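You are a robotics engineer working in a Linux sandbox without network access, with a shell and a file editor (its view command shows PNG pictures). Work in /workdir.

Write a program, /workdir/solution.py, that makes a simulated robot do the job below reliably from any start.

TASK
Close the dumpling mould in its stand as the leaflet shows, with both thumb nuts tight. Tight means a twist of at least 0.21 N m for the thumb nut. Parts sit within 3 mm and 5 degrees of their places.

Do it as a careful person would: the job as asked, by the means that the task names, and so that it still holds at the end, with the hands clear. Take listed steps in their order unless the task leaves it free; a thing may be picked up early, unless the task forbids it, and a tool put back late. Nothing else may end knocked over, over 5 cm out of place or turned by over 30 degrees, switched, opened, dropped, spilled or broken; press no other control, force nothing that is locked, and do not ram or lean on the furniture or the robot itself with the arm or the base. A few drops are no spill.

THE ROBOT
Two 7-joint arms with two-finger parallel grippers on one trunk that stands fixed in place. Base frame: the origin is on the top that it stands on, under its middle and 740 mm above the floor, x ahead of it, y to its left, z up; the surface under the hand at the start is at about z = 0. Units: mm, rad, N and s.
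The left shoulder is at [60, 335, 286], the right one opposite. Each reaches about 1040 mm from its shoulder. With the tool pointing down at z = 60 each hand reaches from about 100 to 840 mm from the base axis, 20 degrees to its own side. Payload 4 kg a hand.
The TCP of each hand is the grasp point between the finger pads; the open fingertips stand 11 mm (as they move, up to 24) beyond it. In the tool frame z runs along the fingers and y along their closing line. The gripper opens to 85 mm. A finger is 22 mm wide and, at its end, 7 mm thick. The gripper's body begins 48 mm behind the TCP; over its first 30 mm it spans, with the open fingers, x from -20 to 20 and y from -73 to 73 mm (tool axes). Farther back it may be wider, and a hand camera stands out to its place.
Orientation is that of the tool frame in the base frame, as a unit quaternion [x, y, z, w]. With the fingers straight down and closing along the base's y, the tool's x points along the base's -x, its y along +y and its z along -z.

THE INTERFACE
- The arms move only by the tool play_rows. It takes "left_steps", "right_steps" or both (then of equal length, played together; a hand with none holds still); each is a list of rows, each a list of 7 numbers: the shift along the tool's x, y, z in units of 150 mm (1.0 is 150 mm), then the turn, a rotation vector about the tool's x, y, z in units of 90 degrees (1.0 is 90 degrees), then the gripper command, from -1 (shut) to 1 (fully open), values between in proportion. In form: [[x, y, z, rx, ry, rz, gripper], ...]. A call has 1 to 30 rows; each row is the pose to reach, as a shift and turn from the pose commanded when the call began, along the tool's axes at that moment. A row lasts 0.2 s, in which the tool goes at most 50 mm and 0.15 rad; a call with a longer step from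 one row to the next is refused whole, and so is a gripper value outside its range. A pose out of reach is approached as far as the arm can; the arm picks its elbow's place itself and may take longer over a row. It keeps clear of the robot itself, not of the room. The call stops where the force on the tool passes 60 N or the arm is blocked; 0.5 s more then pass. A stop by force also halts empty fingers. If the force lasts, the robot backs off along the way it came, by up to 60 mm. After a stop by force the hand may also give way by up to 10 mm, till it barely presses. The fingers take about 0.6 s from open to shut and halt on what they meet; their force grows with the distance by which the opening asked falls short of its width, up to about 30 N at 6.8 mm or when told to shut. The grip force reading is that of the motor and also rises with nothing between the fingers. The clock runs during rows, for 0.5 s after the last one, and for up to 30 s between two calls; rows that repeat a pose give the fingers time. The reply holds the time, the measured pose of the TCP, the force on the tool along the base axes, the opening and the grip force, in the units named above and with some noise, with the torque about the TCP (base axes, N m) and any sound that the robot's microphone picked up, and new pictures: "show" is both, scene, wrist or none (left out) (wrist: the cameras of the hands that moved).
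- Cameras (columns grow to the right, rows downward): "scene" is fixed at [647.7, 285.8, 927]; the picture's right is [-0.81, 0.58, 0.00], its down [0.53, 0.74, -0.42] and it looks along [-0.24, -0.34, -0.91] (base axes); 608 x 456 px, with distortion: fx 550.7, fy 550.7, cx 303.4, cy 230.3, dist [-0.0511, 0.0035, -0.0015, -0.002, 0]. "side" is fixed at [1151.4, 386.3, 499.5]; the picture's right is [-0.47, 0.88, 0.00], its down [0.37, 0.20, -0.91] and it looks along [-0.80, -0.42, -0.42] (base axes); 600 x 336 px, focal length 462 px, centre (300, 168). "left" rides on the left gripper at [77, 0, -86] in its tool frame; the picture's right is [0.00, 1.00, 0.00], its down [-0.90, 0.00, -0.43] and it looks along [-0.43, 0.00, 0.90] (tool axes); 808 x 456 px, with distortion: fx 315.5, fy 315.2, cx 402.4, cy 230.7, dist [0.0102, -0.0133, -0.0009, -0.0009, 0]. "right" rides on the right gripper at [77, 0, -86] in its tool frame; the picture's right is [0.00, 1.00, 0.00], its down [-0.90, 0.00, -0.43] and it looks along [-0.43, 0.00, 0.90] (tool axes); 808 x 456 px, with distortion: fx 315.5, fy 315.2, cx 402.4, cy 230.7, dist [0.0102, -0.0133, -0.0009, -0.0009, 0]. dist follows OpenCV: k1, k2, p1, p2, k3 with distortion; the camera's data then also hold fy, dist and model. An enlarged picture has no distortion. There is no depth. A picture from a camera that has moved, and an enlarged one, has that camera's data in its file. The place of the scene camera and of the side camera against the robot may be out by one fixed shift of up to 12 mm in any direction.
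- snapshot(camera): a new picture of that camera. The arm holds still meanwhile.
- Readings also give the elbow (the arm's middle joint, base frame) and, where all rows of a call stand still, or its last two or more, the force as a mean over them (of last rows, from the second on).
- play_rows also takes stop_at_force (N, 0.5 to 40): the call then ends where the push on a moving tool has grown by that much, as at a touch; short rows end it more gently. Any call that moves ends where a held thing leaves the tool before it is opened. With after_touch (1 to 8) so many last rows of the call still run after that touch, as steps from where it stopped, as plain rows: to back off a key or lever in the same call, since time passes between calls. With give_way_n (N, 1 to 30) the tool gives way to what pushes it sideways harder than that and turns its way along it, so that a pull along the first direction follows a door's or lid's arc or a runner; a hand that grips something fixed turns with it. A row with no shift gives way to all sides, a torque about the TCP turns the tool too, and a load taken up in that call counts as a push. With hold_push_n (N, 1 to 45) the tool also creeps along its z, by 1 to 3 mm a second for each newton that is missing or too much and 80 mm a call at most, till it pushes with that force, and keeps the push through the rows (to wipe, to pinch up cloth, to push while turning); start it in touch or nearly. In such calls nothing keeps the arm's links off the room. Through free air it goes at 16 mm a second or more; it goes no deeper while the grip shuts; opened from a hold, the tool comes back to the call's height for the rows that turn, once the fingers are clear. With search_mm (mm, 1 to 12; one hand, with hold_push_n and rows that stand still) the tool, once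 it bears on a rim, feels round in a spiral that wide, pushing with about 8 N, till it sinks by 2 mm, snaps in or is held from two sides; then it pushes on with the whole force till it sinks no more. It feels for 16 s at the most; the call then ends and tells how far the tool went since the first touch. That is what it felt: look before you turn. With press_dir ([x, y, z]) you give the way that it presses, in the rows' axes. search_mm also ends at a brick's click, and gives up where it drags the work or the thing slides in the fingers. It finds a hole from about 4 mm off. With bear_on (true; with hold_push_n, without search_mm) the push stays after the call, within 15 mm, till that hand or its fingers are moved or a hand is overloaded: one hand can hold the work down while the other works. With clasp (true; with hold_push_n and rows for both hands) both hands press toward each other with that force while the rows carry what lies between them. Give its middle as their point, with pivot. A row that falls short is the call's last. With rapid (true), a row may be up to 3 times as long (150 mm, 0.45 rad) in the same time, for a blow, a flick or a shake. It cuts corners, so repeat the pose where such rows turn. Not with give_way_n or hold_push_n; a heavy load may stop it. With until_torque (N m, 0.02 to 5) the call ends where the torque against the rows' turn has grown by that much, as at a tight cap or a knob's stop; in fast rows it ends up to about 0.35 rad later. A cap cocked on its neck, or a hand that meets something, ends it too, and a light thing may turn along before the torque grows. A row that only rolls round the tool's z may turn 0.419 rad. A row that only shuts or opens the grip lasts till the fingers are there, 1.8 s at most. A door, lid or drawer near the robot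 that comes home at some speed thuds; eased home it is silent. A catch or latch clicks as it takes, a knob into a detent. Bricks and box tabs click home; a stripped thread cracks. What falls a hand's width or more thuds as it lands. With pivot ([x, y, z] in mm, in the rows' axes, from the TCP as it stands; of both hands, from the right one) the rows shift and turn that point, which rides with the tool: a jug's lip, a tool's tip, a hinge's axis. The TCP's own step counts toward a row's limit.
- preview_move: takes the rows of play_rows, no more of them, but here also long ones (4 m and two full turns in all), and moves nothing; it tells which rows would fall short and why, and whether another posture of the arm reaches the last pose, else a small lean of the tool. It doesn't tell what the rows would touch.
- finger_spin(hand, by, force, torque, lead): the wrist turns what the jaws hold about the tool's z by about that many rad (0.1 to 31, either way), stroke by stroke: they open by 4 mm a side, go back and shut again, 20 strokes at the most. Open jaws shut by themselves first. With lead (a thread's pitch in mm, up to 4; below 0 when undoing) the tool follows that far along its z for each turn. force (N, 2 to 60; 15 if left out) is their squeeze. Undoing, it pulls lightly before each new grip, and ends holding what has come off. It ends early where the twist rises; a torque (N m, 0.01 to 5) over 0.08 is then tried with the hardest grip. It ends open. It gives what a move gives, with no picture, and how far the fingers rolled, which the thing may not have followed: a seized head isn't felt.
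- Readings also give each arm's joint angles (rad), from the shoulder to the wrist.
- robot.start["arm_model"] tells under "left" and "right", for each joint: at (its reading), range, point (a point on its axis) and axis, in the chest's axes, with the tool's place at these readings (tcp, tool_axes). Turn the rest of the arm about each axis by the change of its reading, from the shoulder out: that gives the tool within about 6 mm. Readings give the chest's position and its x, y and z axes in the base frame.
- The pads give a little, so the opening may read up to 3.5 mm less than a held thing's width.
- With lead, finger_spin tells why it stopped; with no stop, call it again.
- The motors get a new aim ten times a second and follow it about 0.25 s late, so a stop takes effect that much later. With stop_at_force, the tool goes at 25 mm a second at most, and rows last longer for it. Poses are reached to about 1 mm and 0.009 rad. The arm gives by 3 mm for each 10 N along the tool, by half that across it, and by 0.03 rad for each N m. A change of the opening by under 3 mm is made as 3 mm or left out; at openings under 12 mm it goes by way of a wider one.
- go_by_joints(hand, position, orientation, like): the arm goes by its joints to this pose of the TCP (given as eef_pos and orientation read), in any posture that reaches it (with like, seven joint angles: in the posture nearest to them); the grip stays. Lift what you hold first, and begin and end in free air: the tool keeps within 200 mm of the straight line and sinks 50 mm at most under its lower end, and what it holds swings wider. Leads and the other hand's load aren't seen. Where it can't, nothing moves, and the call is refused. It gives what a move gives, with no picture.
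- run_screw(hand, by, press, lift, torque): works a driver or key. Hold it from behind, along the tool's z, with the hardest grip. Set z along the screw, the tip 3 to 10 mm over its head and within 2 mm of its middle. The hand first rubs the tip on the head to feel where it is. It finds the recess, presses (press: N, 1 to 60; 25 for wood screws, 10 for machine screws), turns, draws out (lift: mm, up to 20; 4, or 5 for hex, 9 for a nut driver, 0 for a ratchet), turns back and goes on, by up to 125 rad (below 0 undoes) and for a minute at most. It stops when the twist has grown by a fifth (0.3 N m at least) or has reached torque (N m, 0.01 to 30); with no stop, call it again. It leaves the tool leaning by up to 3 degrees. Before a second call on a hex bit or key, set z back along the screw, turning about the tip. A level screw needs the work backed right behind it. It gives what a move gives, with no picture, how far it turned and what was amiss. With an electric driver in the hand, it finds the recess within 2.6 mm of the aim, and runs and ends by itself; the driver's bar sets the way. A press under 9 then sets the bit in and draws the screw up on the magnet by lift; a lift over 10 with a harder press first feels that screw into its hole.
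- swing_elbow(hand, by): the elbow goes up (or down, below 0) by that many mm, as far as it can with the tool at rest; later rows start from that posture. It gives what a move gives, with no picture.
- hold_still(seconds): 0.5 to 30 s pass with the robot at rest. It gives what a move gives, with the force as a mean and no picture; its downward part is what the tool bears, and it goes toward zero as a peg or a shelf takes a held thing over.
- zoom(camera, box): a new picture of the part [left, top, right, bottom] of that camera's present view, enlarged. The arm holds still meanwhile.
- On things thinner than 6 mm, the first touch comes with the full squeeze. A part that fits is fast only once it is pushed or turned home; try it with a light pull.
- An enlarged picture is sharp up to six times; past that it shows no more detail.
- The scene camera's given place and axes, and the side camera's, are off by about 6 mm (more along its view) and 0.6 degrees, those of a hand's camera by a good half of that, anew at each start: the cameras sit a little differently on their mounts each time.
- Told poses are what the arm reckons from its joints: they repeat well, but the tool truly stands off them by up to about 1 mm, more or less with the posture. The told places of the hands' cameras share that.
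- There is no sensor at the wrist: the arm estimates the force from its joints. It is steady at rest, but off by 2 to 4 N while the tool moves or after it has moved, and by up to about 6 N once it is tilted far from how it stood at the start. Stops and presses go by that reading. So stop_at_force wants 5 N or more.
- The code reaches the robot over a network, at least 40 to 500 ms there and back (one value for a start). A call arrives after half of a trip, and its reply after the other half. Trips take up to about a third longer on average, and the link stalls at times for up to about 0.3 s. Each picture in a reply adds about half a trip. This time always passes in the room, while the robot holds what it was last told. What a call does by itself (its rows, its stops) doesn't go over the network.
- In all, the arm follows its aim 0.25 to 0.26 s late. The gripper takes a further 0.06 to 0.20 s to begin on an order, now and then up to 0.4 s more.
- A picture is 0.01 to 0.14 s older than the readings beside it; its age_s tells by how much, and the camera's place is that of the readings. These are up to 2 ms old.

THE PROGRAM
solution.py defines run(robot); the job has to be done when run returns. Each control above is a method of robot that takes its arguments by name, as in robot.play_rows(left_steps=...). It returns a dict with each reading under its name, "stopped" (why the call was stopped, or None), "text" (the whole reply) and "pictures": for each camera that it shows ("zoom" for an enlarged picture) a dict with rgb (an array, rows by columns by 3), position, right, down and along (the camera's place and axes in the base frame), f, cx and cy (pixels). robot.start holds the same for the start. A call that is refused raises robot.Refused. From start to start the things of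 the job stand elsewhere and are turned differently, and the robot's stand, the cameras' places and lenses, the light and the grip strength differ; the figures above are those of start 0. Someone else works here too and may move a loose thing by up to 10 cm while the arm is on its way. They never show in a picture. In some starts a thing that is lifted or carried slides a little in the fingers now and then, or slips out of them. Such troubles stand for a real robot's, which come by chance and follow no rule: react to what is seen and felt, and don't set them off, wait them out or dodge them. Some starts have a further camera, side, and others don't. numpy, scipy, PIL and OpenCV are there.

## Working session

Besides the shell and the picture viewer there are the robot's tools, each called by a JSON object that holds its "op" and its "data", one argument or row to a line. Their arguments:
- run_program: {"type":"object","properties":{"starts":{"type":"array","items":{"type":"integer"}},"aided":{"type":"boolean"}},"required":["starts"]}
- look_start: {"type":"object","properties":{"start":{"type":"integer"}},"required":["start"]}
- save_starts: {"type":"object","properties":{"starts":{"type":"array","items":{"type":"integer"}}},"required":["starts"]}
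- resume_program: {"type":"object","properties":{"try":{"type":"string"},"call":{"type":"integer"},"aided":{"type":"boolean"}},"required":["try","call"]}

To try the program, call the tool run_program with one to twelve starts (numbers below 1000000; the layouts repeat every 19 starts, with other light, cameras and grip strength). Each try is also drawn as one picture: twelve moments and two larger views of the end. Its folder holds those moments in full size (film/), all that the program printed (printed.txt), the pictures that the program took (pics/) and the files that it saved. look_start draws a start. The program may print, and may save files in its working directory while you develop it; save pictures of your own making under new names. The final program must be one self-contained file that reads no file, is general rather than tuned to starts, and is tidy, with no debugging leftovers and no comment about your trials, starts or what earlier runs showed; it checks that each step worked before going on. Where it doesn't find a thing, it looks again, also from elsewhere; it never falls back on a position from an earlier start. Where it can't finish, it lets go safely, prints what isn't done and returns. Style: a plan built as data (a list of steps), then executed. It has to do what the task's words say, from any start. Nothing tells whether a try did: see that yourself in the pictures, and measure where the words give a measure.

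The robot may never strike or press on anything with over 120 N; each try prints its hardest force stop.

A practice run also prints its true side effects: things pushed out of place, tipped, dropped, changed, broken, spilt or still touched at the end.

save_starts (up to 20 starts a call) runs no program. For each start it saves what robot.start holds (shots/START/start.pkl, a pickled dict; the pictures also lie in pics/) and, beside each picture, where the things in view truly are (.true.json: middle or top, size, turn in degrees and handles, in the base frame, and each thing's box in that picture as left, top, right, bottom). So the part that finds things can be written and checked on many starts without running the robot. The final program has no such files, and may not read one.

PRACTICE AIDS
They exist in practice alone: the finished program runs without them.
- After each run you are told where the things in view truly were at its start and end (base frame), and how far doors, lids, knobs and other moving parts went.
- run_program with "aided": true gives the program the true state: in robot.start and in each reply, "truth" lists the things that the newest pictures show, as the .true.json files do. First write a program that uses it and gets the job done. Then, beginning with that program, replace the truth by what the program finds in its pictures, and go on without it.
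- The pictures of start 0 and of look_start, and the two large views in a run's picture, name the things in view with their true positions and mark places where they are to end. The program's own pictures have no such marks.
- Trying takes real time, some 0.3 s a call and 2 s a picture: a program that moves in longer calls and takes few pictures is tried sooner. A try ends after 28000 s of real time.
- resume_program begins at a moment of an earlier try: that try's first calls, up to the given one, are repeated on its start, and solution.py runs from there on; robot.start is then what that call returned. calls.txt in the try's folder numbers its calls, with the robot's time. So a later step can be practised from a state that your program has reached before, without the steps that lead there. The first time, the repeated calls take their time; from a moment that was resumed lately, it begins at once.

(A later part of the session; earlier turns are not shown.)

```bash
cd /workdir/runs; sed -n 136,177p 021_start1/trace.txt | grep -v best_of | cut -c1-230; echo ------; grep -v best_of 021_start17/trace.txt | cut -c1-230 | tail -60
```

```text
    blot -> (0.90, [338.8 157.6  20. ]) (0.0s)
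  [74 t109] reach(right) -> True at [407.4  143.3  144.8  168.75   0.23] q7 -1.25 gap 70.4
  [76 t113] reach(right) -> True at [ 352.3   226.4   144.6  -101.45    0.41] q7 0.03 gap 70.4
  [78 t117] reach(right) -> True at [270.4  170.7  145.5  -11.25   0.26] q7 1.25 gap 70.4
  [80 t120] reach(right) -> True at [325.4   88.9  144.3   78.8    0.16] q7 2.74 gap 70.4
    blot -> (0.75, [346.8 157.6  18. ]) (0.1s)
    locate -> (0.92, [352.2  183.53  24.17 -10.87  89.28]) (1.5s)
      truth [([346.0, 158.0, 26.0], -12.0, 90)] mine [346.8 158.1  24.5] up [-0.21 -0.98  0.01]
  [81 t120] study(right, blue half, [310.8  89.6   0.    0.    0. ]) -> [352.2  183.53  24.17 -10.87  89.28] 
  [81 t120] choose_grasp(blue half, [352.2  183.53  24.17 -10.87  89.28]) -> (right, Grasp([ 0.   29.07 34.7  90.   60.  ] w27 m18 c5.5), False) 
  [82 t126] reach(right) -> True at [340.1  131.9   87.1   78.26  29.09] q7 2.24 gap 45.5
  [83 t126] check_unmoved(right, blue half, [352.2  183.53  24.17 -10.87  89.28]) -> [352.2  183.53  24.17 -10.87  89.28] 
  [85 t130] feel([344.51 150.07  53.67  78.31  29.3 ]) -> True err [-0.21 -0.57 -0.07] F [-1.1, -0.3, 0.6]
  [86 t130] check_unmoved(right, blue half, [352.2  183.53  24.17 -10.87  89.28]) -> [352.2  183.53  24.17 -10.87  89.28] 
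  [88 t134] pick(right, blue half, [352.2  183.53  24.17 -10.87  89.28], Grasp([ 0.   29.07 34.7  90.   60.  ] w27 m18 c5.5)) -> None at [342.6  141.2   77.6   78.25  29.51] q7 2.21 gap 26.0
  [91 t148] reach(right) -> True at [331.   185.5   64.5  170.64  59.05] q7 0.69 gap 26.0
  [92 t151] feel([331.26 185.75  32.02 170.64  59.05]) -> False err [ 0.24 -0.25  3.68] F [0.5, -1.0, 6.8]
  [94 t154] put_down(right) !! the right arm was stopped: it fell short of its goal
  [94 t154] place(blue half) !! the right arm was stopped: it fell short of its goal
Could not slide the blue half down beside it: the right arm was stopped: it fell short of its goal.
  [96 t157] recover(None) -> None 
  [97 t158] reach(right) !! the right arm was stopped: it fell short of its goal
  [97 t158] inspect(right, blue half, [359.59 181.13  -0.68  80.56   0.79]) !! the right arm was stopped: it fell short of its goal
  [97 t158] place(blue half) !! the right arm was stopped: it fell short of its goal
Could not slide the blue half down beside it: the right arm was stopped: it fell short of its goal.
  [97 t158] recover(None) -> None 
  [98 t159] reach(right) !! the right arm was stopped: it fell short of its goal
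  [98 t159] inspect(right, blue half, [359.59 181.13  -0.68  80.56   0.79]) !! the right arm was stopped: it fell short of its goal
  [98 t159] place(blue half) !! the right arm was stopped: it fell short of its goal
Could not slide the blue half down beside it: the right arm was stopped: it fell short of its goal.
  [98 t159] recover(None) -> None 
  [99 t160] reach(right) !! the right arm was stopped: it fell short of its goal
  [99 t160] inspect(right, blue half, [359.59 181.13  -0.68  80.56   0.79]) !! the right arm was stopped: it fell short of its goal
  [99 t160] place(blue half) !! the right arm was stopped: it fell short of its goal
Could not slide the blue half down beside it: the right arm was stopped: it fell short of its goal.
  [99 t160] recover(None) -> None 
  [99 t160] reach(right) -> False at [327.4  186.   144.8  170.51  59.15] q7 0.81 gap 49.9
Could not take the hands clear: the right arm has no clear way to its goal.
Not done: slide the blue half down beside it.
Not done: lay the funnel plate on.
Not done: start the first thumb nut.
Not done: start the second thumb nut.
------
  [10 t16] sight_stand(_) -> Fit([297.17 141.84  -1.99  -7.39   0.06] q0.87 n286) 
  [11 t20] reach(right) -> True at [297.4  141.6  144.9  138.53   0.26] q7 -1.85 gap 85.1
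  [12 t20] sight_stand(_) -> Fit([303.5  146.57  -1.81  -7.32   0.15] q0.82 n269) 
  [12 t20] calibrate(right) -> None [ 4.56 -2.52 -3.37] [ 0.03  0.06 -0.05] [303.17 140.39  -0.02  -7.26   0.  ]
  [12 t20] look_over(stand) -> None [303.17 140.39  -0.02  -7.26   0.  ]((pink half, [255.  315.    0.   50.4   0. ]), (blue half, [ 430.  -100.     0.   172.8    0. ]), (funnel plate, [430. 335.   0. 108.   0.]), (thumb nut, [508
  [14 t30] reach(right) -> True at [254.6  314.6  144.4   50.57   0.16] q7 2.45 gap 85.1
  [15 t30] refresh(_, [255. 315.]) -> ((pink half, [ 254.47  318.31    0.03 -131.58    0.01]), (funnel plate, [429.32 335.54  -0.01 107.07   0.01])) 
  [17 t38] reach(right) -> True at [ 254.3   318.1   145.   -131.48    0.11] q7 -0.60 gap 85.1
  [18 t38] refresh(_, [254.47 318.31]) -> ((pink half, [ 254.28  318.56    0.04 -131.69    0.01]), (funnel plate, [429.58 336.05   0.01 106.53   0.01])) 
  [18 t38] inspect(right, pink half, [255.  315.    0.   50.4   0. ]) -> [ 254.28  318.56    0.04 -131.69    0.01] 
  [18 t38] choose_grasp(pink half, [ 254.28  318.56    0.04 -131.69    0.01]) -> (right, Grasp([ 0.   0.  40.2  0.   0. ] w52 m18 c0.0), True) 
  [19 t40] reach(right) -> True at [ 254.6   318.     77.8  -131.95    0.11] q7 -0.65 gap 70.4
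  [20 t40] check_unmoved(right, pink half, [ 254.28  318.56    0.04 -131.69    0.01]) -> [ 253.95  318.62    0.06 -131.85    0.01] 
  [22 t44] feel([ 253.96  318.62   40.26 -131.85    0.01]) -> True err [ 0.44 -0.42 -0.26] F [-0.6, -1.7, 0.5]
  [23 t44] check_unmoved(right, pink half, [ 253.95  318.62    0.06 -131.85    0.01]) -> [ 253.73  318.64   -0.05 -131.47    0.01] 
  [25 t48] pick(right, pink half, [ 254.28  318.56    0.04 -131.69    0.01], Grasp([ 0.   0.  40.2  0.   0. ] w52 m18 c0.0)) -> None at [ 254.3   318.7    67.5  -131.99    0.16] q7 -0.65 gap 52.0
      [26] heard thud
  [27 t53] reach(right) !! INJECTED drop of the pink half at [280.2  197.1  144.5  -46.05   0.11]
  [27 t53] insert(right, pink half) !! INJECTED drop of the pink half at [280.2  197.1  144.5  -46.05   0.11]
  [27 t53] place(pink half) !! INJECTED drop of the pink half at [280.2  197.1  144.5  -46.05   0.11]
Could not put the pink half in the stand: INJECTED drop of the pink half at [280.2  197.1  144.5  -46.05   0.11].
  [27 t53] recover(None) -> None 
  [28 t55] reach(right) -> True at [280.6  197.5  144.5    0.23   0.16] q7 1.42 gap 50.8
  [29 t55] refresh(_, [280.2 197.1]) -> ((pink half, [268.69 315.13  -0.02 129.23   0.  ]), (funnel plate, [429.54 335.8    0.01 106.94   0.  ]), (thumb nut, [296.15  21.73   0.01  -0.     0.  ])) 
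  [30 t59] reach(right) -> True at [268.1  314.5  144.8  -50.67   0.16] q7 0.75 gap 50.8
  [31 t59] refresh(_, [268.69 315.13]) -> ((pink half, [267.56 315.05  -0.   -50.1    0.01]), (funnel plate, [429.21 336.39  -0.01 106.49   0.  ])) 
  [33 t66] reach(right) -> True at [267.7  315.4  145.5  129.95   0.26] q7 -2.26 gap 50.8
  [34 t66] refresh(_, [267.56 315.05]) -> ((pink half, [267.92 315.05   0.03 -50.7    0.01]), (funnel plate, [429.52 336.21   0.01 106.74   0.01])) 
  [36 t74] reach(right) -> True at [267.9  314.7  145.1  -50.82   0.16] q7 0.74 gap 50.8
  [37 t74] refresh(_, [267.92 315.05]) -> ((pink half, [267.82 314.96  -0.01 -50.38   0.01]), (funnel plate, [429.51 336.29  -0.   106.57   0.  ])) 
  [37 t74] inspect(right, pink half, [280.2 197.1   0.    0.    0. ]) -> None 
    blot -> (0.91, [272.2 309.1  20. ]) (0.0s)
  [42 t79] reach(right) -> True at [210.3  332.6  145.4  -22.37   0.  ] q7 1.15 gap 70.8
  [44 t80] reach(right) !! the right arm was stopped: it fell short of its goal
  [44 t80] study(right, pink half, [280.2 197.1   0.    0.    0. ]) !! the right arm was stopped: it fell short of its goal
  [44 t80] place(pink half) !! the right arm was stopped: it fell short of its goal
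Could not put the pink half in the stand: the right arm was stopped: it fell short of its goal.
  [44 t80] recover(None) -> None 
  [45 t81] reach(right) !! the right arm was stopped: it fell short of its goal
  [45 t81] inspect(right, pink half, [210.3 332.6   0.    0.    0. ]) !! the right arm was stopped: it fell short of its goal
  [45 t81] place(pink half) !! the right arm was stopped: it fell short of its goal
Could not put the pink half in the stand: the right arm was stopped: it fell short of its goal.
  [45 t81] recover(None) -> None 
  [46 t82] reach(right) !! the right arm was stopped: it fell short of its goal
  [46 t82] inspect(right, pink half, [210.3 332.6   0.    0.    0. ]) !! the right arm was stopped: it fell short of its goal
  [46 t82] place(pink half) !! the right arm was stopped: it fell short of its goal
Could not put the pink half in the stand: the right arm was stopped: it fell short of its goal.
  [46 t82] recover(None) -> None 
  [47 t83] reach(right) !! the right arm was stopped: it fell short of its goal
  [47 t83] inspect(right, pink half, [210.3 332.6   0.    0.    0. ]) !! the right arm was stopped: it fell short of its goal
  [47 t83] place(pink half) !! the right arm was stopped: it fell short of its goal
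Could not put the pink half in the stand: the right arm was stopped: it fell short of its goal.
  [47 t83] recover(None) -> None 
  [48 t84] reach(right) !! the right arm was stopped: it fell short of its goal
Could not take the hands clear: the right arm was stopped: it fell short of its goal.
Not done: put the pink half in the stand.
Not done: slide the blue half down beside it.
Not done: lay the funnel plate on.
Not done: start the first thumb nut.
Not done: start the second thumb nut.
```

```bash
cd /workdir/runs; grep -v best_of 021_start0/trace.txt | grep -v "sight_\|feel(" | cut -c1-250
```

```text
  [3 t0] find_leaflet() -> [ 448.   -232.      0.   -176.33    0.  ] 
  [5 t5] reach(left) -> True at [299.5  519.7  379.7   64.27   0.16] q7 2.70 gap 85.1
  [6 t8] reach(right) -> True at [ 299.5  -520.5   380.4   -60.41    0.16] q7 2.77 gap 85.1
  [7 t8] overview(None) -> _ 
  [7 t8] spot(pink half, _) -> ([730.  25.   0.  72.   0.]) 
  [7 t8] spot(blue half, _) -> ([415.   20.    0.   86.4   0. ]) 
  [7 t8] spot(funnel plate, _) -> ([ 630.   -140.      0.    174.86    0.  ]) 
  [7 t8] spot(thumb nut, _) -> ([373. -77.   0.   0.   0.], [334. -14.   0.   0.   0.]) 
  [8 t13] reach(left) -> True at [564.5   34.7  144.5   64.27   0.  ] q7 1.25 gap 85.1
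  [10 t17] reach(left) -> True at [548.5   21.   144.7  144.25   0.11] q7 0.00 gap 85.1
  [12 t20] reach(left) -> True at [ 544.9    22.9   144.6  -135.69    0.11] q7 -1.21 gap 85.1
  [13 t20] calibrate(left) -> None [ 3.21 -0.55 -4.93] [ 0.05 -0.2  -0.23] [545.99  19.59  -0.04  73.16   0.  ]
  [13 t20] look_over(stand) -> None [545.99  19.59  -0.04  73.16   0.  ]((pink half, [730.  25.   0.  72.   0.]), (blue half, [415.   20.    0.   86.4   0. ]), (funnel plate, [ 630.   -140.      0.    174.86    0.  ]), (thumb nut, [373. -77.   0.   0
  [14 t23] reach(left) -> True at [ 701.9    37.7   144.6  -108.08   11.67] q7 -1.53 gap 85.1
  [15 t23] refresh(_, [730.  25.]) -> ((pink half, [711.39  16.64   0.    73.42   0.02]), (funnel plate, [ 614.28 -149.95    0.01  178.49    0.01])) 
  [17 t31] reach(left) -> True at [683.6   29.5  144.4   73.39  12.07] q7 1.31 gap 85.1
  [18 t31] refresh(_, [711.39  16.64]) -> ((pink half, [711.46  16.24  -0.03  72.95   0.01])) 
  [18 t31] inspect(left, pink half, [730.  25.   0.  72.   0.]) -> [711.46  16.24  -0.03  72.95   0.01] 
  [18 t31] choose_grasp(pink half, [711.46  16.24  -0.03  72.95   0.01]) -> (right, Grasp([ -2.95   0.    39.89 180.    12.  ] w52 m18 c0.6), False) 
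  [19 t42] reach(left) -> True at [300.2  520.2  379.7  137.29   0.11] q7 1.41 gap 85.1
  [21 t47] reach(right) -> True at [546.2   19.3  144.7  -60.41   0.26] q7 1.17 gap 85.1
  [23 t50] reach(right) -> True at [ 546.3    16.3   144.2  -140.48    0.23] q7 -0.07 gap 85.1
  [25 t54] reach(right) -> True at [542.5   19.3  144.6  139.4    0.23] q7 -1.30 gap 85.1
  [26 t54] calibrate(right) -> None [ 1.72 -3.21  0.8 ] [ 0.16  0.06 -0.04] [545.92  19.83   0.02  73.18   0.  ]
  [27 t60] reach(right) -> True at [ 708.4     5.7    76.9  -107.18   11.88] q7 0.76 gap 70.4
  [28 t60] check_unmoved(right, pink half, [711.46  16.24  -0.03  72.95   0.01]) -> [711.66  16.67   0.13  73.     0.04] 
  [31 t64] check_unmoved(right, pink half, [711.66  16.67   0.13  73.     0.04]) -> [711.47  16.43   0.18  73.31   0.06] 
  [33 t67] pick(right, pink half, [711.46  16.24  -0.03  72.95   0.01], Grasp([ -2.95   0.    39.89 180.    12.  ] w52 m18 c0.6)) -> None at [ 709.6     9.8    66.4  -106.77   12.11] q7 0.77 gap 51.8
      [34] heard thud
  [35 t71] reach(right) !! INJECTED drop of the pink half at [ 546.5   -73.7   144.3  -106.77   12.2 ]
  [35 t71] put_down(right) !! INJECTED drop of the pink half at [ 546.5   -73.7   144.3  -106.77   12.2 ]
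  [35 t71] place(pink half) !! INJECTED drop of the pink half at [ 546.5   -73.7   144.3  -106.77   12.2 ]
Could not put the pink half in the stand: INJECTED drop of the pink half at [ 546.5   -73.7   144.3  -106.77   12.2 ].
  [35 t71] recover(None) -> None 
  [36 t74] reach(right) -> True at [ 546.5   -74.2   145.   -179.77    0.26] q7 -0.52 gap 50.6
  [37 t74] refresh(_, [546.5 -73.7]) -> ((pink half, [651.7  -14.08  -0.01  72.84   0.  ]), (funnel plate, [ 614.02 -150.15   -0.06  178.57    0.02]), (thumb nut, [356.44 -92.91   0.01  -0.     0.  ])) 
  [38 t78] reach(right) -> True at [ 651.7   -14.    144.6  -107.25    0.11] q7 0.67 gap 50.6
  [39 t78] refresh(_, [651.7  -14.08]) -> ((pink half, [651.95 -14.48   0.01  72.91   0.01]), (funnel plate, [ 614.35 -150.26   -0.02  178.53    0.01])) 
  [41 t85] reach(right) -> True at [652.2  -14.5  145.4   72.75   0.16] q7 -2.27 gap 50.6
  [42 t85] refresh(_, [651.95 -14.48]) -> ((pink half, [652.12 -14.22   0.02  72.87   0.02])) 
  [42 t85] inspect(right, pink half, [546.5 -73.7   0.    0.    0. ]) -> [652.12 -14.22   0.02  72.87   0.02] 
  [42 t85] choose_grasp(pink half, [652.12 -14.22   0.02  72.87   0.02]) -> (right, Grasp([  0.    0.   40.2 180.    0. ] w52 m18 c0.0), True) 
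  [44 t93] reach(right) -> True at [ 651.9   -14.8    77.8  -107.25    0.23] q7 0.66 gap 70.4
  [45 t93] check_unmoved(right, pink half, [652.12 -14.22   0.02  72.87   0.02]) !! the pink half has moved
  [45 t93] pick(right, pink half, [652.12 -14.22   0.02  72.87   0.02], Grasp([  0.    0.   40.2 180.    0. ] w52 m18 c0.0)) !! the pink half has moved
  [45 t93] place(pink half) !! the pink half has moved
Could not put the pink half in the stand: the pink half has moved.
  [47 t96] recover(None) -> None 
  [48 t97] reach(right) -> True at [ 652.    -13.7   145.2  -107.15    0.36] q7 0.67 gap 80.3
  [49 t97] refresh(_, [652.12 -14.22]) -> ((pink half, [638.33 -84.65  -0.02  74.95   0.  ]), (funnel plate, [ 614.19 -150.25   -0.05  178.5     0.01])) 
  [50 t99] reach(right) -> True at [ 638.1   -84.8   145.2  -104.86    0.16] q7 0.75 gap 80.3
  [51 t99] refresh(_, [638.33 -84.65]) -> ((pink half, [638.21 -84.2    0.04  74.74   0.01]), (funnel plate, [ 613.99 -150.14   -0.08  178.59    0.01])) 
  [53 t106] reach(right) -> True at [638.3  -83.8  144.7   75.05   0.36] q7 -2.07 gap 80.3
  [54 t106] refresh(_, [638.21 -84.2 ]) -> ((pink half, [638.21 -84.11   0.03  74.55   0.01]), (funnel plate, [ 614.1  -150.02   -0.06  178.61    0.01])) 
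  [54 t106] inspect(right, pink half, [652.12 -14.22   0.02  72.87   0.02]) -> [638.21 -84.11   0.03  74.55   0.01] 
  [54 t106] choose_grasp(pink half, [638.21 -84.11   0.03  74.55   0.01]) -> (right, Grasp([ 0.   0.  40.2  0.   0. ] w52 m18 c0.0), True) 
  [56 t110] reach(right) -> True at [638.3  -84.6   78.3   74.47   0.  ] q7 -2.06 gap 70.4
  [57 t110] check_unmoved(right, pink half, [638.21 -84.11   0.03  74.55   0.01]) -> [638.5  -84.22   0.06  74.6    0.03] 
  [60 t114] check_unmoved(right, pink half, [638.5  -84.22   0.06  74.6    0.03]) -> [638.33 -84.28   0.09  74.57   0.03] 
  [62 t117] pick(right, pink half, [638.21 -84.11   0.03  74.55   0.01], Grasp([ 0.   0.  40.2  0.   0. ] w52 m18 c0.0)) -> None at [638.3  -83.9   67.7   74.47   0.  ] q7 -2.06 gap 51.8
  [63 t120] reach(right) -> True at [542.5    9.8   83.9   73.01   0.11] q7 -2.27 gap 51.8
  [72 t129] insert(right, pink half) -> None 
  [76 t133] confirm(right, pink half) -> 0.51 
  [76 t133] place(pink half) -> None 
  [77 t135] reach(right) -> True at [414.8   20.1  144.6   86.44   0.26] q7 -2.24 gap 62.1
  [78 t135] refresh(_, [415.  20.]) -> ((blue half, [ 402.7     8.44   -0.08 -103.91    0.03]), (thumb nut, [318.91 -29.02  -0.     0.     0.  ]), (thumb nut, [356.52 -92.66   0.    -0.     0.  ])) 
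  [80 t142] reach(right) -> True at [ 402.6     8.1   145.   -103.97    0.16] q7 0.27 gap 62.1
  [81 t142] refresh(_, [402.7    8.44]) -> ((blue half, [ 402.22    8.09   -0.02 -103.17    0.01]), (funnel plate, [ 614.24 -149.94   -0.01  178.64    0.01]), (thumb nut, [356.19 -92.58   0.    -0.     0.  ]), (thumb nut, [318.56 -28.95  -0.01   0.  
  [81 t142] inspect(right, blue half, [415.   20.    0.   86.4   0. ]) -> [ 402.22    8.09   -0.02 -103.17    0.01] 
  [81 t142] choose_grasp(blue half, [ 402.22    8.09   -0.02 -103.17    0.01]) -> (right, Grasp([ 0.   0.  40.2  0.   0. ] w52 m18 c0.0), True) 
  [82 t145] reach(right) -> True at [ 402.2     7.6    78.2  -103.24    0.34] q7 0.24 gap 70.1
  [83 t145] check_unmoved(right, blue half, [ 402.22    8.09   -0.02 -103.17    0.01]) -> [ 402.35    8.17   -0.13 -103.76    0.02] 
  [86 t149] check_unmoved(right, blue half, [ 402.35    8.17   -0.13 -103.76    0.02]) -> [ 402.43    8.15   -0.31 -103.65    0.03] 
  [88 t152] pick(right, blue half, [ 402.22    8.09   -0.02 -103.17    0.01], Grasp([ 0.   0.  40.2  0.   0. ] w52 m18 c0.0)) -> None at [ 402.3     8.1    67.2  -103.65    0.23] q7 0.22 gap 51.8
  [90 t156] reach(right) !! INJECTED drop of the blue half at [ 550.1    34.2   124.7  -106.51    0.51]
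  [90 t156] insert(right, blue half) !! INJECTED drop of the blue half at [ 550.1    34.2   124.7  -106.51    0.51]
  [90 t156] place(blue half) !! INJECTED drop of the blue half at [ 550.1    34.2   124.7  -106.51    0.51]
Could not slide the blue half down beside it: INJECTED drop of the blue half at [ 550.1    34.2   124.7  -106.51    0.51].
  [92 t158] recover(None) -> None 
  [93 t162] reach(right) -> True at [549.4   34.8  145.1  179.77   0.16] q7 -0.70 gap 49.9
  [94 t162] refresh(_, [549.5  34.8]) -> ((funnel plate, [ 614.23 -149.9    -0.05  178.59    0.02])) 
  [94 t162] inspect(right, blue half, [549.5  34.8   0.    0.    0. ]) -> None 
    blot -> (0.91, [349.5  86.8  20. ]) (0.0s)
  [96 t164] reach(right) -> True at [419.8   86.3  145.   179.89   0.16] q7 -0.93 gap 70.1
  [98 t168] reach(right) -> True at [349.6  157.3  144.5  -90.32   0.  ] q7 0.25 gap 70.1
  [100 t172] reach(right) -> True at [279.6   86.7  145.6    0.     0.23] q7 1.47 gap 70.1
  [103 t181] reach(right) -> True at [350.    16.9  145.2   90.     0.32] q7 -2.28 gap 70.1
    blot -> (0.92, [353.5  90.8   2. ]) (0.2s)
    locate -> (0.93, [327.24  98.46  11.27 -13.45  89.49]) (1.3s)
      truth [([352.0, 92.0, 13.0], -10.0, 90)] mine [352.5  92.3  11.5] up [ 0.97 -0.24  0.01]
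  [104 t181] study(right, blue half, [549.5  34.8   0.    0.    0. ]) -> [327.24  98.46  11.27 -13.45  89.49] 
  [104 t181] choose_grasp(blue half, [327.24  98.46  11.27 -13.45  89.49]) -> (right, Grasp([-11.58   0.    35.14   0.    36.  ] w52 m18 c2.8), False) 
      [106] STOPPED stopped in row 14 (right hand): the arm was blocked (upper arm on something outside); the commanded pose is now the measured one
  [106 t192] reach(right) !! the right arm was stopped: stopped in row 14 (right hand): the arm was blocked (upper arm on something outside); the commanded pose is now the measured one
  [106 t192] pick(right, blue half, [327.24  98.46  11.27 -13.45  89.49], Grasp([-11.58   0.    35.14   0.    36.  ] w52 m18 c2.8)) !! the right arm was stopped: stopped in row 14 (right hand): the arm was blocked (upper arm on something outside); th
  [106 t192] place(blue half) !! the right arm was stopped: stopped in row 14 (right hand): the arm was blocked (upper arm on something outside); the commanded pose is now the measured one
Could not slide the blue half down beside it: the right arm was stopped: stopped in row 14 (right hand): the arm was blocked (upper arm on something outside); the commanded pose is now the measured one.
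  [106 t192] recover(None) -> None 
  [107 t195] reach(right) -> True at [327.1   98.7  144.9  -13.55   0.26] q7 1.14 gap 70.1
  [108 t195] refresh(_, [327.24  98.46]) -> ((thumb nut, [318.81 -28.98  -0.01   0.     0.  ]), (thumb nut, [356.29 -92.7   -0.01   0.     0.  ])) 
  [108 t195] inspect(right, blue half, [327.24  98.46  11.27 -13.45  89.49]) -> None 
    blot -> (0.94, [351.24  90.46  20.  ]) (0.0s)
  [110 t198] reach(right) -> True at [283.   106.7  144.5  -13.44   0.11] q7 1.04 gap 70.1
  [112 t201] reach(right) -> True at [334.7   22.4  144.8   76.51   0.11] q7 2.58 gap 70.1
  [115 t210] reach(right) -> True at [419.7   74.8  144.9  166.33   0.26] q7 -1.42 gap 70.1
  [117 t214] reach(right) -> True at [ 367.1   158.6   145.3  -103.24    0.11] q7 -0.15 gap 70.1
    blot -> (0.92, [351.24  90.46   2.  ]) (0.1s)
    locate -> (0.94, [327.57  98.98  11.42 -13.89  89.82]) (1.9s)
      truth [([352.0, 92.0, 13.0], -10.0, 90)] mine [352.74  92.46  11.5 ] up [ 0.97 -0.25  0.  ]
  [118 t214] study(right, blue half, [327.24  98.46  11.27 -13.45  89.49]) -> [327.57  98.98  11.42 -13.89  89.82] 
  [118 t214] choose_grasp(blue half, [327.57  98.98  11.42 -13.89  89.82]) -> (right, Grasp([-11.58   0.    35.14   0.    36.  ] w52 m18 c2.8), False) 
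  [120 t223] reach(right) -> True at [390.8   81.9   45.4  -14.3   53.76] q7 1.83 gap 70.1
  [121 t223] check_unmoved(right, blue half, [327.57  98.98  11.42 -13.89  89.82]) -> [327.57  98.98  11.42 -13.89  89.82] 
  [124 t227] check_unmoved(right, blue half, [327.57  98.98  11.42 -13.89  89.82]) -> [327.57  98.98  11.42 -13.89  89.82] 
  [126 t230] pick(right, blue half, [327.57  98.98  11.42 -13.89  89.82], Grasp([-11.58   0.    35.14   0.    36.  ] w52 m18 c2.8)) -> None at [376.5   86.1   42.9  -14.3   53.76] q7 1.80 gap 51.8
  [128 t236] reach(right) -> True at [318.9   92.9   64.4  -14.26  36.14] q7 0.50 gap 51.8
      [129] STOPPED stopped in row 10 (right hand): the force on the tool changed by as much as was asked; the commanded pose now lies on the row's line, as far along as 
  [131 t241] put_down(right) -> None 
  [132 t243] reach(right) -> True at [330.3   90.   144.9  -13.67   0.11] q7 1.11 gap 62.4
  [133 t243] refresh(_, [330.05  90.15]) -> ((blue half, [329.66  90.66  -0.08 -14.45   0.01]), (thumb nut, [318.48 -28.82  -0.01   0.     0.  ]), (thumb nut, [356.29 -92.43  -0.01   0.     0.  ])) 
  [133 t243] inspect(right, blue half, [330.05  90.15  -0.15 -13.98   0.1 ]) -> [329.66  90.66  -0.08 -14.45   0.01] 
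  [133 t243] choose_grasp(blue half, [329.66  90.66  -0.08 -14.45   0.01]) -> (right, Grasp([ 0.   0.  40.2  0.   0. ] w52 m18 c0.0), True) 
  [134 t246] reach(right) -> True at [329.3   90.4   77.8  -14.59   0.  ] q7 1.03 gap 70.4
  [135 t246] check_unmoved(right, blue half, [329.66  90.66  -0.08 -14.45   0.01]) -> [329.69  90.8   -0.24 -14.59   0.02] 
  [138 t250] check_unmoved(right, blue half, [329.69  90.8   -0.24 -14.59   0.02]) -> [329.86  90.6   -0.28 -14.72   0.02] 
  [140 t254] pick(right, blue half, [329.66  90.66  -0.08 -14.45   0.01], Grasp([ 0.   0.  40.2  0.   0. ] w52 m18 c0.0)) -> None at [329.6   91.1   67.   -14.59   0.16] q7 1.02 gap 51.8
  [141 t258] reach(right) -> True at [ 550.3    33.1   124.4  -106.83    0.26] q7 0.15 gap 51.8
  [151 t272] insert(right, blue half) -> None 
  [155 t276] confirm(right, blue half) -> 0.10 
  [155 t276] place(blue half) -> None 
  [156 t278] reach(right) -> True at [ 614.3  -149.6   144.5  -106.99    0.23] q7 0.42 gap 62.4
  [157 t278] refresh(_, [ 614.23 -149.9 ]) -> ((funnel plate, [ 614.19 -150.37   -0.03  178.66    0.01])) 
  [157 t278] inspect(right, funnel plate, [ 614.23 -149.9    -0.05  178.59    0.02]) -> [ 614.19 -150.37   -0.03  178.66    0.01] 
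  [157 t278] choose_grasp(funnel plate, [ 614.19 -150.37   -0.03  178.66    0.01]) -> (right, Grasp([ 0.    0.   32.83 90.    0.  ] w42 m18 c0.0), True) 
  [158 t281] reach(right) -> True at [ 614.3  -150.4    71.4   -91.3     0.11] q7 0.61 gap 59.2
  [159 t281] check_unmoved(right, funnel plate, [ 614.19 -150.37   -0.03  178.66    0.01]) -> [ 614.2  -150.35   -0.07  178.64    0.02] 
  [162 t285] check_unmoved(right, funnel plate, [ 614.2  -150.35   -0.07  178.64    0.02]) -> [ 614.14 -150.53   -0.1   178.66    0.03] 
  [164 t288] pick(right, funnel plate, [ 614.19 -150.37   -0.03  178.66    0.01], Grasp([ 0.    0.   32.83 90.    0.  ] w42 m18 c0.0)) -> None at [ 614.2  -150.4    59.5   -91.3     0.16] q7 0.61 gap 41.9
< truncated lines 139-146 >
...nnel plate, [565.6 -28.1   0.    0.    0. ]) -> None 
    blot -> (0.92, [561.6 -64.1  20. ]) (0.0s)
  [170 t296] reach(right) -> True at [ 630.5   -48.2   144.5  -166.56    0.26] q7 -0.58 gap 70.7
  [172 t300] reach(right) -> True at [545.3    4.4  144.6  -76.51   0.26] q7 0.65 gap 70.7
  [174 t304] reach(right) -> True at [493.7  -80.4  144.6   13.55   0.34] q7 2.01 gap 70.7
  [177 t312] reach(right) -> True at [ 578.3  -132.    145.    103.07    0.16] q7 -1.96 gap 70.7
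    blot -> (0.86, [ 621.6 -124.1    2. ]) (0.1s)
    locate -> (0.65, [ 592.54 -108.43    4.89  123.83   18.48]) (0.6s)
      truth [([580.0, -92.0, 29.0], 124.0, 11)] mine [ 593.1 -109.1    7.5] up [ 0.2  -0.24  0.95]
  [178 t312] study(right, funnel plate, [565.6 -28.1   0.    0.    0. ]) -> None 
  [180 t321] reach(right) -> True at [ 299.5  -519.7   380.7    44.56    0.11] q7 -1.70 gap 70.7
  [181 t321] overview(None) -> _ 
  [181 t321] spot(funnel plate, _) -> ([590.   -80.     0.   133.71   0.  ]) 
  [182 t326] reach(right) -> True at [590.5  -80.2  145.    44.56   0.11] q7 -2.90 gap 70.7
  [183 t326] refresh(_, [590. -80.]) -> () 
  [183 t326] inspect(right, funnel plate, [590.   -80.     0.   133.71   0.  ]) -> None 
    blot -> (0.91, [562. -64.  20.]) (0.0s)
  [185 t329] reach(right) -> True at [ 511.5  -113.3   144.8    44.56    0.11] q7 -2.85 gap 70.7
  [187 t333] reach(right) -> True at [ 611.2  -113.9   145.2   134.61    0.34] q7 -1.38 gap 70.7
  [189 t336] reach(right) -> True at [ 611.9   -15.3   144.9  -135.69    0.16] q7 -0.06 gap 70.7
  [191 t340] reach(right) -> True at [513.1  -14.6  144.8  -45.39   0.11] q7 1.16 gap 70.7
    blot -> (0.77, [ 594. -116.    2.]) (0.1s)
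    locate -> (0.77, [582.05 -92.55  11.33 -56.42  13.44]) (0.6s)
      truth [([580.0, -92.0, 29.0], 124.0, 11)] mine [582.5 -93.   14. ] up [ 0.16 -0.16  0.97]
  [192 t340] study(right, funnel plate, [590.   -80.     0.   133.71   0.  ]) -> [582.05 -92.55  11.33 -56.42  13.44] 
  [192 t340] choose_grasp(funnel plate, [582.05 -92.55  11.33 -56.42  13.44]) -> (right, Grasp([  0.     0.    32.83 -90.     0.  ] w42 m18 c0.0), True) 
  [193 t346] reach(right) -> True at [ 594.   -103.8    81.   -146.16   13.51] q7 -0.04 gap 59.5
  [194 t346] check_unmoved(right, funnel plate, [582.05 -92.55  11.33 -56.42  13.44]) -> [582.05 -92.55  11.33 -56.42  13.44] 
  [197 t350] check_unmoved(right, funnel plate, [582.05 -92.55  11.33 -56.42  13.44]) -> [582.05 -92.55  11.33 -56.42  13.44] 
  [199 t353] pick(right, funnel plate, [582.05 -92.55  11.33 -56.42  13.44], Grasp([  0.     0.    32.83 -90.     0.  ] w42 m18 c0.0)) -> None at [ 590.4  -101.     69.   -146.63   13.47] q7 -0.05 gap 41.9
  [201 t359] reach(right) -> True at [546.    19.6  132.   -17.38   0.83] q7 1.68 gap 41.9
  [208 t367] insert(right, funnel plate) -> None 
  [212 t370] confirm(right, funnel plate) -> 0.08 
  [212 t370] place(funnel plate) -> None 
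  [213 t373] reach(right) -> True at [357.   -92.6  145.   -17.25   0.36] q7 1.32 gap 52.5
  [214 t373] refresh(_, [357.12 -92.54]) -> ((thumb nut, [356.45 -93.01  -0.     0.     0.  ]), (thumb nut, [318.73 -29.57  -0.     0.     0.  ])) 
  [214 t373] inspect(right, thumb nut, [357.12 -92.54   0.01  -0.     0.  ]) -> [356.45 -93.01  -0.     0.     0.  ] 
  [214 t373] choose_grasp(thumb nut by the pink half, [356.45 -93.01  -0.     0.     0.  ]) -> (right, Grasp([ 0.    0.   30.16  0.    0.  ] w30 m18 c0.0), True) 
  [215 t378] reach(right) -> True at [356.5  -92.5   68.     0.     0.16] q7 1.43 gap 48.3
  [216 t378] check_unmoved(right, thumb nut, [356.45 -93.01  -0.     0.     0.  ]) -> [356.41 -92.92  -0.03   0.01   0.  ] 
  [219 t382] check_unmoved(right, thumb nut, [356.41 -92.92  -0.03   0.01   0.  ]) -> [356.06 -92.93  -0.09   0.01   0.01] 
  [221 t386] pick(right, thumb nut, [356.45 -93.01  -0.     0.     0.  ], Grasp([ 0.    0.   30.16  0.    0.  ] w30 m18 c0.0)) -> None at [356.2  -93.2   57.    -0.11   0.16] q7 1.41 gap 30.1
  [223 t391] reach(right) !! INJECTED drop of the thumb nut at [493.7  -43.6  129.2  -40.86   0.26]
  [223 t391] insert(right, thumb nut by the pink half) !! INJECTED drop of the thumb nut at [493.7  -43.6  129.2  -40.86   0.26]
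  [223 t391] place(thumb nut by the pink half) !! INJECTED drop of the thumb nut at [493.7  -43.6  129.2  -40.86   0.26]
Could not start the first thumb nut: INJECTED drop of the thumb nut at [493.7  -43.6  129.2  -40.86   0.26].
  [225 t393] recover(None) -> None 
  [226 t395] reach(right) -> True at [494.3  -44.1  145.   -40.86   0.26] q7 1.21 gap 49.9
  [227 t395] refresh(_, [494.2 -44. ]) -> ((thumb nut, [424.25 -17.63  -0.     0.     0.  ])) 
  [228 t396] reach(right) -> True at [423.9  -17.9  145.3  -40.71   0.23] q7 1.04 gap 49.9
  [229 t396] refresh(_, [424.25 -17.63]) -> ((thumb nut, [318.56 -29.21  -0.01   0.     0.  ])) 
  [229 t396] inspect(right, thumb nut, [494.2 -44.    0.    0.    0. ]) -> None 
    blot -> (0.81, [422.2 -16.   20. ]) (0.0s)
  [231 t398] reach(right) -> True at [369.2   29.3  144.9  -40.86   0.26] q7 0.89 gap 70.1
  [233 t402] reach(right) -> True at [376.4  -68.8  144.9   49.54   0.11] q7 2.33 gap 70.1
  [236 t411] reach(right) -> True at [475.9  -61.6  144.9  139.29   0.36] q7 -1.47 gap 70.1
  [238 t415] reach(right) -> True at [ 467.9    37.3   144.4  -130.71    0.36] q7 -0.28 gap 70.1
    blot -> (0.85, [422.2 -16.    2. ]) (0.1s)
    locate -> (0.91, [420.21 -13.9   15.1   41.58  29.22]) (0.8s)
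      truth [([423.0, -18.0, 9.0], -165.0, 180), ([318.0, -29.0, 9.0], 61.0, 0)] mine [424.2 -17.5   5.5] up [ 0.36 -0.33 -0.87]
  [239 t415] study(right, thumb nut, [494.2 -44.    0.    0.    0. ]) -> [420.21 -13.9   15.1   41.58  29.22] 
  [239 t415] choose_grasp(thumb nut by the pink half, [420.21 -13.9   15.1   41.58  29.22]) -> (right, Grasp([ -0.   -13.03  -6.93 -90.   144.  ] w30 m18 c14.2), False) 
  [240 t424] reach(right) -> True at [426.5  -25.4   65.3  132.58   7.8 ] q7 -1.60 gap 48.0
  [241 t424] check_unmoved(right, thumb nut, [420.21 -13.9   15.1   41.58  29.22]) -> [420.21 -13.9   15.1   41.58  29.22] 
  [244 t428] check_unmoved(right, thumb nut, [420.21 -13.9   15.1   41.58  29.22]) -> [420.21 -13.9   15.1   41.58  29.22] 
  [246 t431] pick(right, thumb nut, [420.21 -13.9   15.1   41.58  29.22], Grasp([ -0.   -13.03  -6.93 -90.   144.  ] w30 m18 c14.2)) -> None at [425.3  -22.9   54.   132.62   7.46] q7 -1.60 gap 30.1
  [247 t434] reach(right) !! INJECTED drop of the thumb nut at [408.2  -34.1   64.7  109.89  23.77]
  [247 t434] put_down(right) !! INJECTED drop of the thumb nut at [408.2  -34.1   64.7  109.89  23.77]
  [247 t434] place(thumb nut by the pink half) !! INJECTED drop of the thumb nut at [408.2  -34.1   64.7  109.89  23.77]
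Could not start the first thumb nut: INJECTED drop of the thumb nut at [408.2  -34.1   64.7  109.89  23.77].
  [249 t437] recover(None) -> None 
  [250 t439] reach(right) -> True at [409.1  -33.3  144.6  110.2    0.32] q7 -1.96 gap 65.3
  [251 t439] refresh(_, [408.6 -33.2]) -> ((thumb nut, [318.87 -29.31  -0.01   0.     0.  ]), (thumb nut, [429.12 -42.24   0.    -0.     0.  ])) 
  [251 t439] inspect(right, thumb nut, [408.6 -33.2   0.    0.    0. ]) -> [429.12 -42.24   0.    -0.     0.  ] 
  [251 t439] choose_grasp(thumb nut by the pink half, [429.12 -42.24   0.    -0.     0.  ]) -> (right, Grasp([  0.     0.    30.16 150.     0.  ] w30 m18 c0.0), True) 
  [252 t444] reach(right) -> True at [428.3  -42.3   67.7  149.87   0.11] q7 -1.36 gap 48.0
  [253 t444] check_unmoved(right, thumb nut, [429.12 -42.24   0.    -0.     0.  ]) -> [429.88 -40.15   0.    -0.     0.  ] 
  [256 t448] check_unmoved(right, thumb nut, [429.88 -40.15   0.    -0.     0.  ]) -> [429.88 -40.15   0.    -0.     0.  ] 
  [258 t452] pick(right, thumb nut, [429.12 -42.24   0.    -0.     0.  ], Grasp([  0.     0.    30.16 150.     0.  ] w30 m18 c0.0)) -> None at [430.2  -39.9   57.3  149.87   0.11] q7 -1.35 gap 29.4
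  [260 t458] reach(right) -> True at [531.5  -31.1  129.7  -51.95   0.11] q7 1.15 gap 29.4
  [261 t458] insert(right, thumb nut by the pink half) !! the thumb nut by the pink half can't be seated as it is held
  [261 t458] place(thumb nut by the pink half) !! the thumb nut by the pink half can't be seated as it is held
Could not start the first thumb nut: the thumb nut by the pink half can't be seated as it is held.
  [263 t463] reach(right) -> True at [ 515.2  -128.6    58.5   -51.79   14.5 ] q7 1.38 gap 29.4
      [264] STOPPED stopped in row 10 (right hand): the force on the tool changed by as much as was asked; the commanded pose now lies on the row's line, as far along as 
  [266 t468] put_down(right) -> None 
  [268 t473] reach(right) -> True at [ 546.2    19.1   145.4  -106.83    0.26] q7 0.32 gap 40.0
  [269 t473] confirm(right, funnel plate) -> -0.46 
  [269 t473] recover(None) -> None 
  [270 t475] reach(right) -> True at [ 510.   -119.9   145.1  -106.83    0.11] q7 0.41 gap 49.9
  [271 t475] refresh(_, [ 509.91 -119.97]) -> ((thumb nut, [319.14 -29.71  -0.    -0.     0.  ])) 
  [271 t475] inspect(right, thumb nut, [ 509.91 -119.97    0.14  158.27    0.04]) -> None 
    blot -> (0.82, [ 513.91 -119.97   20.  ]) (0.0s)
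  [273 t477] reach(right) -> True at [ 534.1   -52.4   144.5  -106.83    0.26] q7 0.36 gap 70.1
  [275 t481] reach(right) -> True at [ 447.   -100.1   145.3   -16.55    0.26] q7 1.60 gap 70.1
  [278 t490] reach(right) -> True at [ 493.9  -186.9   145.2    73.17    0.  ] q7 -2.13 gap 70.1
  [280 t493] reach(right) -> True at [ 580.8  -140.2   144.4   162.98    0.11] q7 -0.82 gap 70.1
    blot -> (0.87, [ 513.91 -123.97    2.  ]) (0.2s)
    locate -> (0.92, [ 515.57 -118.9    15.62  -55.21   28.97]) (1.1s)
      truth [([513.0, -124.0, 9.0], -14.0, 180), ([318.0, -29.0, 9.0], 61.0, 0)] mine [ 513.91 -123.97    6.  ] up [-0.15 -0.46 -0.87]
  [281 t493] study(right, thumb nut, [ 509.91 -119.97    0.14  158.27    0.04]) -> [ 515.57 -118.9    15.62  -55.21   28.97] 
  [281 t493] choose_grasp(thumb nut by the pink half, [ 515.57 -118.9    15.62  -55.21   28.97]) -> (right, Grasp([  -6.51  -11.28   -6.93 -120.    144.  ] w30 m18 c14.2), False) 
  [282 t504] reach(right) -> True at [ 507.7  -129.3    66.2    66.11    8.03] q7 -2.23 gap 48.0
  [283 t504] check_unmoved(right, thumb nut, [ 515.57 -118.9    15.62  -55.21   28.97]) -> [ 515.57 -118.9    15.62  -55.21   28.97] 
  [286 t507] check_unmoved(right, thumb nut, [ 515.57 -118.9    15.62  -55.21   28.97]) -> [ 515.57 -118.9    15.62  -55.21   28.97] 
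  [288 t510] pick(right, thumb nut, [ 515.57 -118.9    15.62  -55.21   28.97], Grasp([  -6.51  -11.28   -6.93 -120.    144.  ] w30 m18 c14.2)) -> None at [ 509.6  -128.1    54.8    65.85    8.02] q7 -2.22 gap 30.1
  [291 t524] reach(right) -> True at [ 494.3  -126.6    58.2   -24.21   53.76] q7 -0.56 gap 30.1
  [294 t529] put_down(right) -> None 
  [294 t529] reach(right) -> False at [ 523.5  -140.1    49.1   -24.11   54.03] q7 -0.57 gap 40.0
  [294 t529] inspect(right, thumb nut, [ 488.02 -123.55   14.49 -144.02   89.96]) -> None 
    blot -> (0.86, [ 472.02 -115.55   20.  ]) (0.0s)
  [295 t529] reach(right) -> False at [ 523.5  -140.1    49.1   -24.11   54.03] q7 -0.57 gap 40.0
  [295 t529] reach(right) -> False at [ 523.5  -140.1    49.1   -24.11   54.03] q7 -0.57 gap 40.0
  [295 t529] reach(right) -> False at [ 523.5  -140.1    49.1   -24.11   54.03] q7 -0.57 gap 40.0
  [295 t529] reach(right) -> False at [ 523.5  -140.1    49.1   -24.11   54.03] q7 -0.57 gap 40.0
  [295 t529] study(right, thumb nut, [ 488.02 -123.55   14.49 -144.02   89.96]) -> None 
  [295 t529] reach(right) -> False at [ 523.5  -140.1    49.1   -24.11   54.03] q7 -0.57 gap 40.0
  [295 t529] inspect(right, thumb nut, [319.14 -29.71  -0.    -0.     0.  ]) -> None 
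    blot -> (0.91, [331.14 -33.71  20.  ]) (0.0s)
  [296 t529] reach(right) -> False at [ 523.5  -140.1    49.1   -24.11   54.03] q7 -0.57 gap 40.0
  [296 t529] reach(right) -> False at [ 523.5  -140.1    49.1   -24.11   54.03] q7 -0.57 gap 40.0
  [296 t529] reach(right) -> False at [ 523.5  -140.1    49.1   -24.11   54.03] q7 -0.57 gap 40.0
  [296 t529] reach(right) -> False at [ 523.5  -140.1    49.1   -24.11   54.03] q7 -0.57 gap 40.0
  [296 t529] study(right, thumb nut, [319.14 -29.71  -0.    -0.     0.  ]) -> None 
  [296 t529] reach(right) -> False at [ 523.5  -140.1    49.1   -24.11   54.03] q7 -0.57 gap 40.0
  [296 t529] overview(None) !! the right arm has no clear way to its goal
  [296 t529] place(thumb nut by the pink half) !! the right arm has no clear way to its goal
Could not start the first thumb nut: the right arm has no clear way to its goal.
  [298 t623] recover(None) -> None 
  [300 t634] reach(right) !! the right arm was stopped: it fell short of its goal
  [300 t634] inspect(right, thumb nut, [ 523.9 -139.9    0.     0.     0. ]) !! the right arm was stopped: it fell short of its goal
  [300 t634] place(thumb nut by the pink half) !! the right arm was stopped: it fell short of its goal
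Could not start the first thumb nut: the right arm was stopped: it fell short of its goal.
  [300 t634] recover(None) -> None 
  [301 t635] reach(right) -> True at [ 280.2     0.5   145.1  -170.71    0.16] q7 -3.06 gap 70.1
  [302 t635] refresh(_, [280.1   0.5]) -> ((thumb nut, [318.23 -28.86   0.    -0.     0.  ])) 
  [303 t637] reach(right) -> True at [ 318.1   -29.5   145.4  -170.6     0.16] q7 -2.91 gap 70.1
  [304 t637] refresh(_, [318.23 -28.86]) -> ((thumb nut, [318.42 -28.98  -0.     0.     0.  ])) 
  [304 t637] inspect(right, thumb nut, [280.1   0.5   0.    0.    0. ]) -> [318.42 -28.98  -0.     0.     0.  ] 
  [304 t637] choose_grasp(thumb nut by the blue half, [318.42 -28.98  -0.     0.     0.  ]) -> (right, Grasp([ 0.    0.   30.16  0.    0.  ] w30 m18 c0.0), True) 
  [306 t645] reach(right) -> True at [318.7  -29.8   67.8   -0.34   0.23] q7 -0.34 gap 48.0
  [307 t645] check_unmoved(right, thumb nut, [318.42 -28.98  -0.     0.     0.  ]) -> [318.46 -29.22  -0.03   0.01   0.  ] 
  [310 t649] check_unmoved(right, thumb nut, [318.46 -29.22  -0.03   0.01   0.  ]) -> [318.35 -29.04  -0.1    0.01   0.01] 
  [312 t652] pick(right, thumb nut, [318.42 -28.98  -0.     0.     0.  ], Grasp([ 0.    0.   30.16  0.    0.  ] w30 m18 c0.0)) -> None at [318.5  -29.3   57.4    0.11   0.16] q7 -0.31 gap 30.1
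  [313 t657] reach(right) -> True at [560.5   69.   129.   127.79   0.47] q7 1.78 gap 30.1
  [319 t662] insert(right, thumb nut by the blue half) -> None 
    roll 110 z 108.9 T 0.06 0.09 F [1.7, 0.0, 6.4] q7 0.14
  [324 t669] confirm(right, thumb nut by the blue half) -> 6.55 
  [324 t669] place(thumb nut by the blue half) -> None 
  [324 t669] reach(right) -> False at [560.    69.7  148.    18.19   0.7 ] q7 0.11 gap 40.0
Could not take the hands clear: the right arm has no clear way to its goal.
Not done: start the first thumb nut.
```

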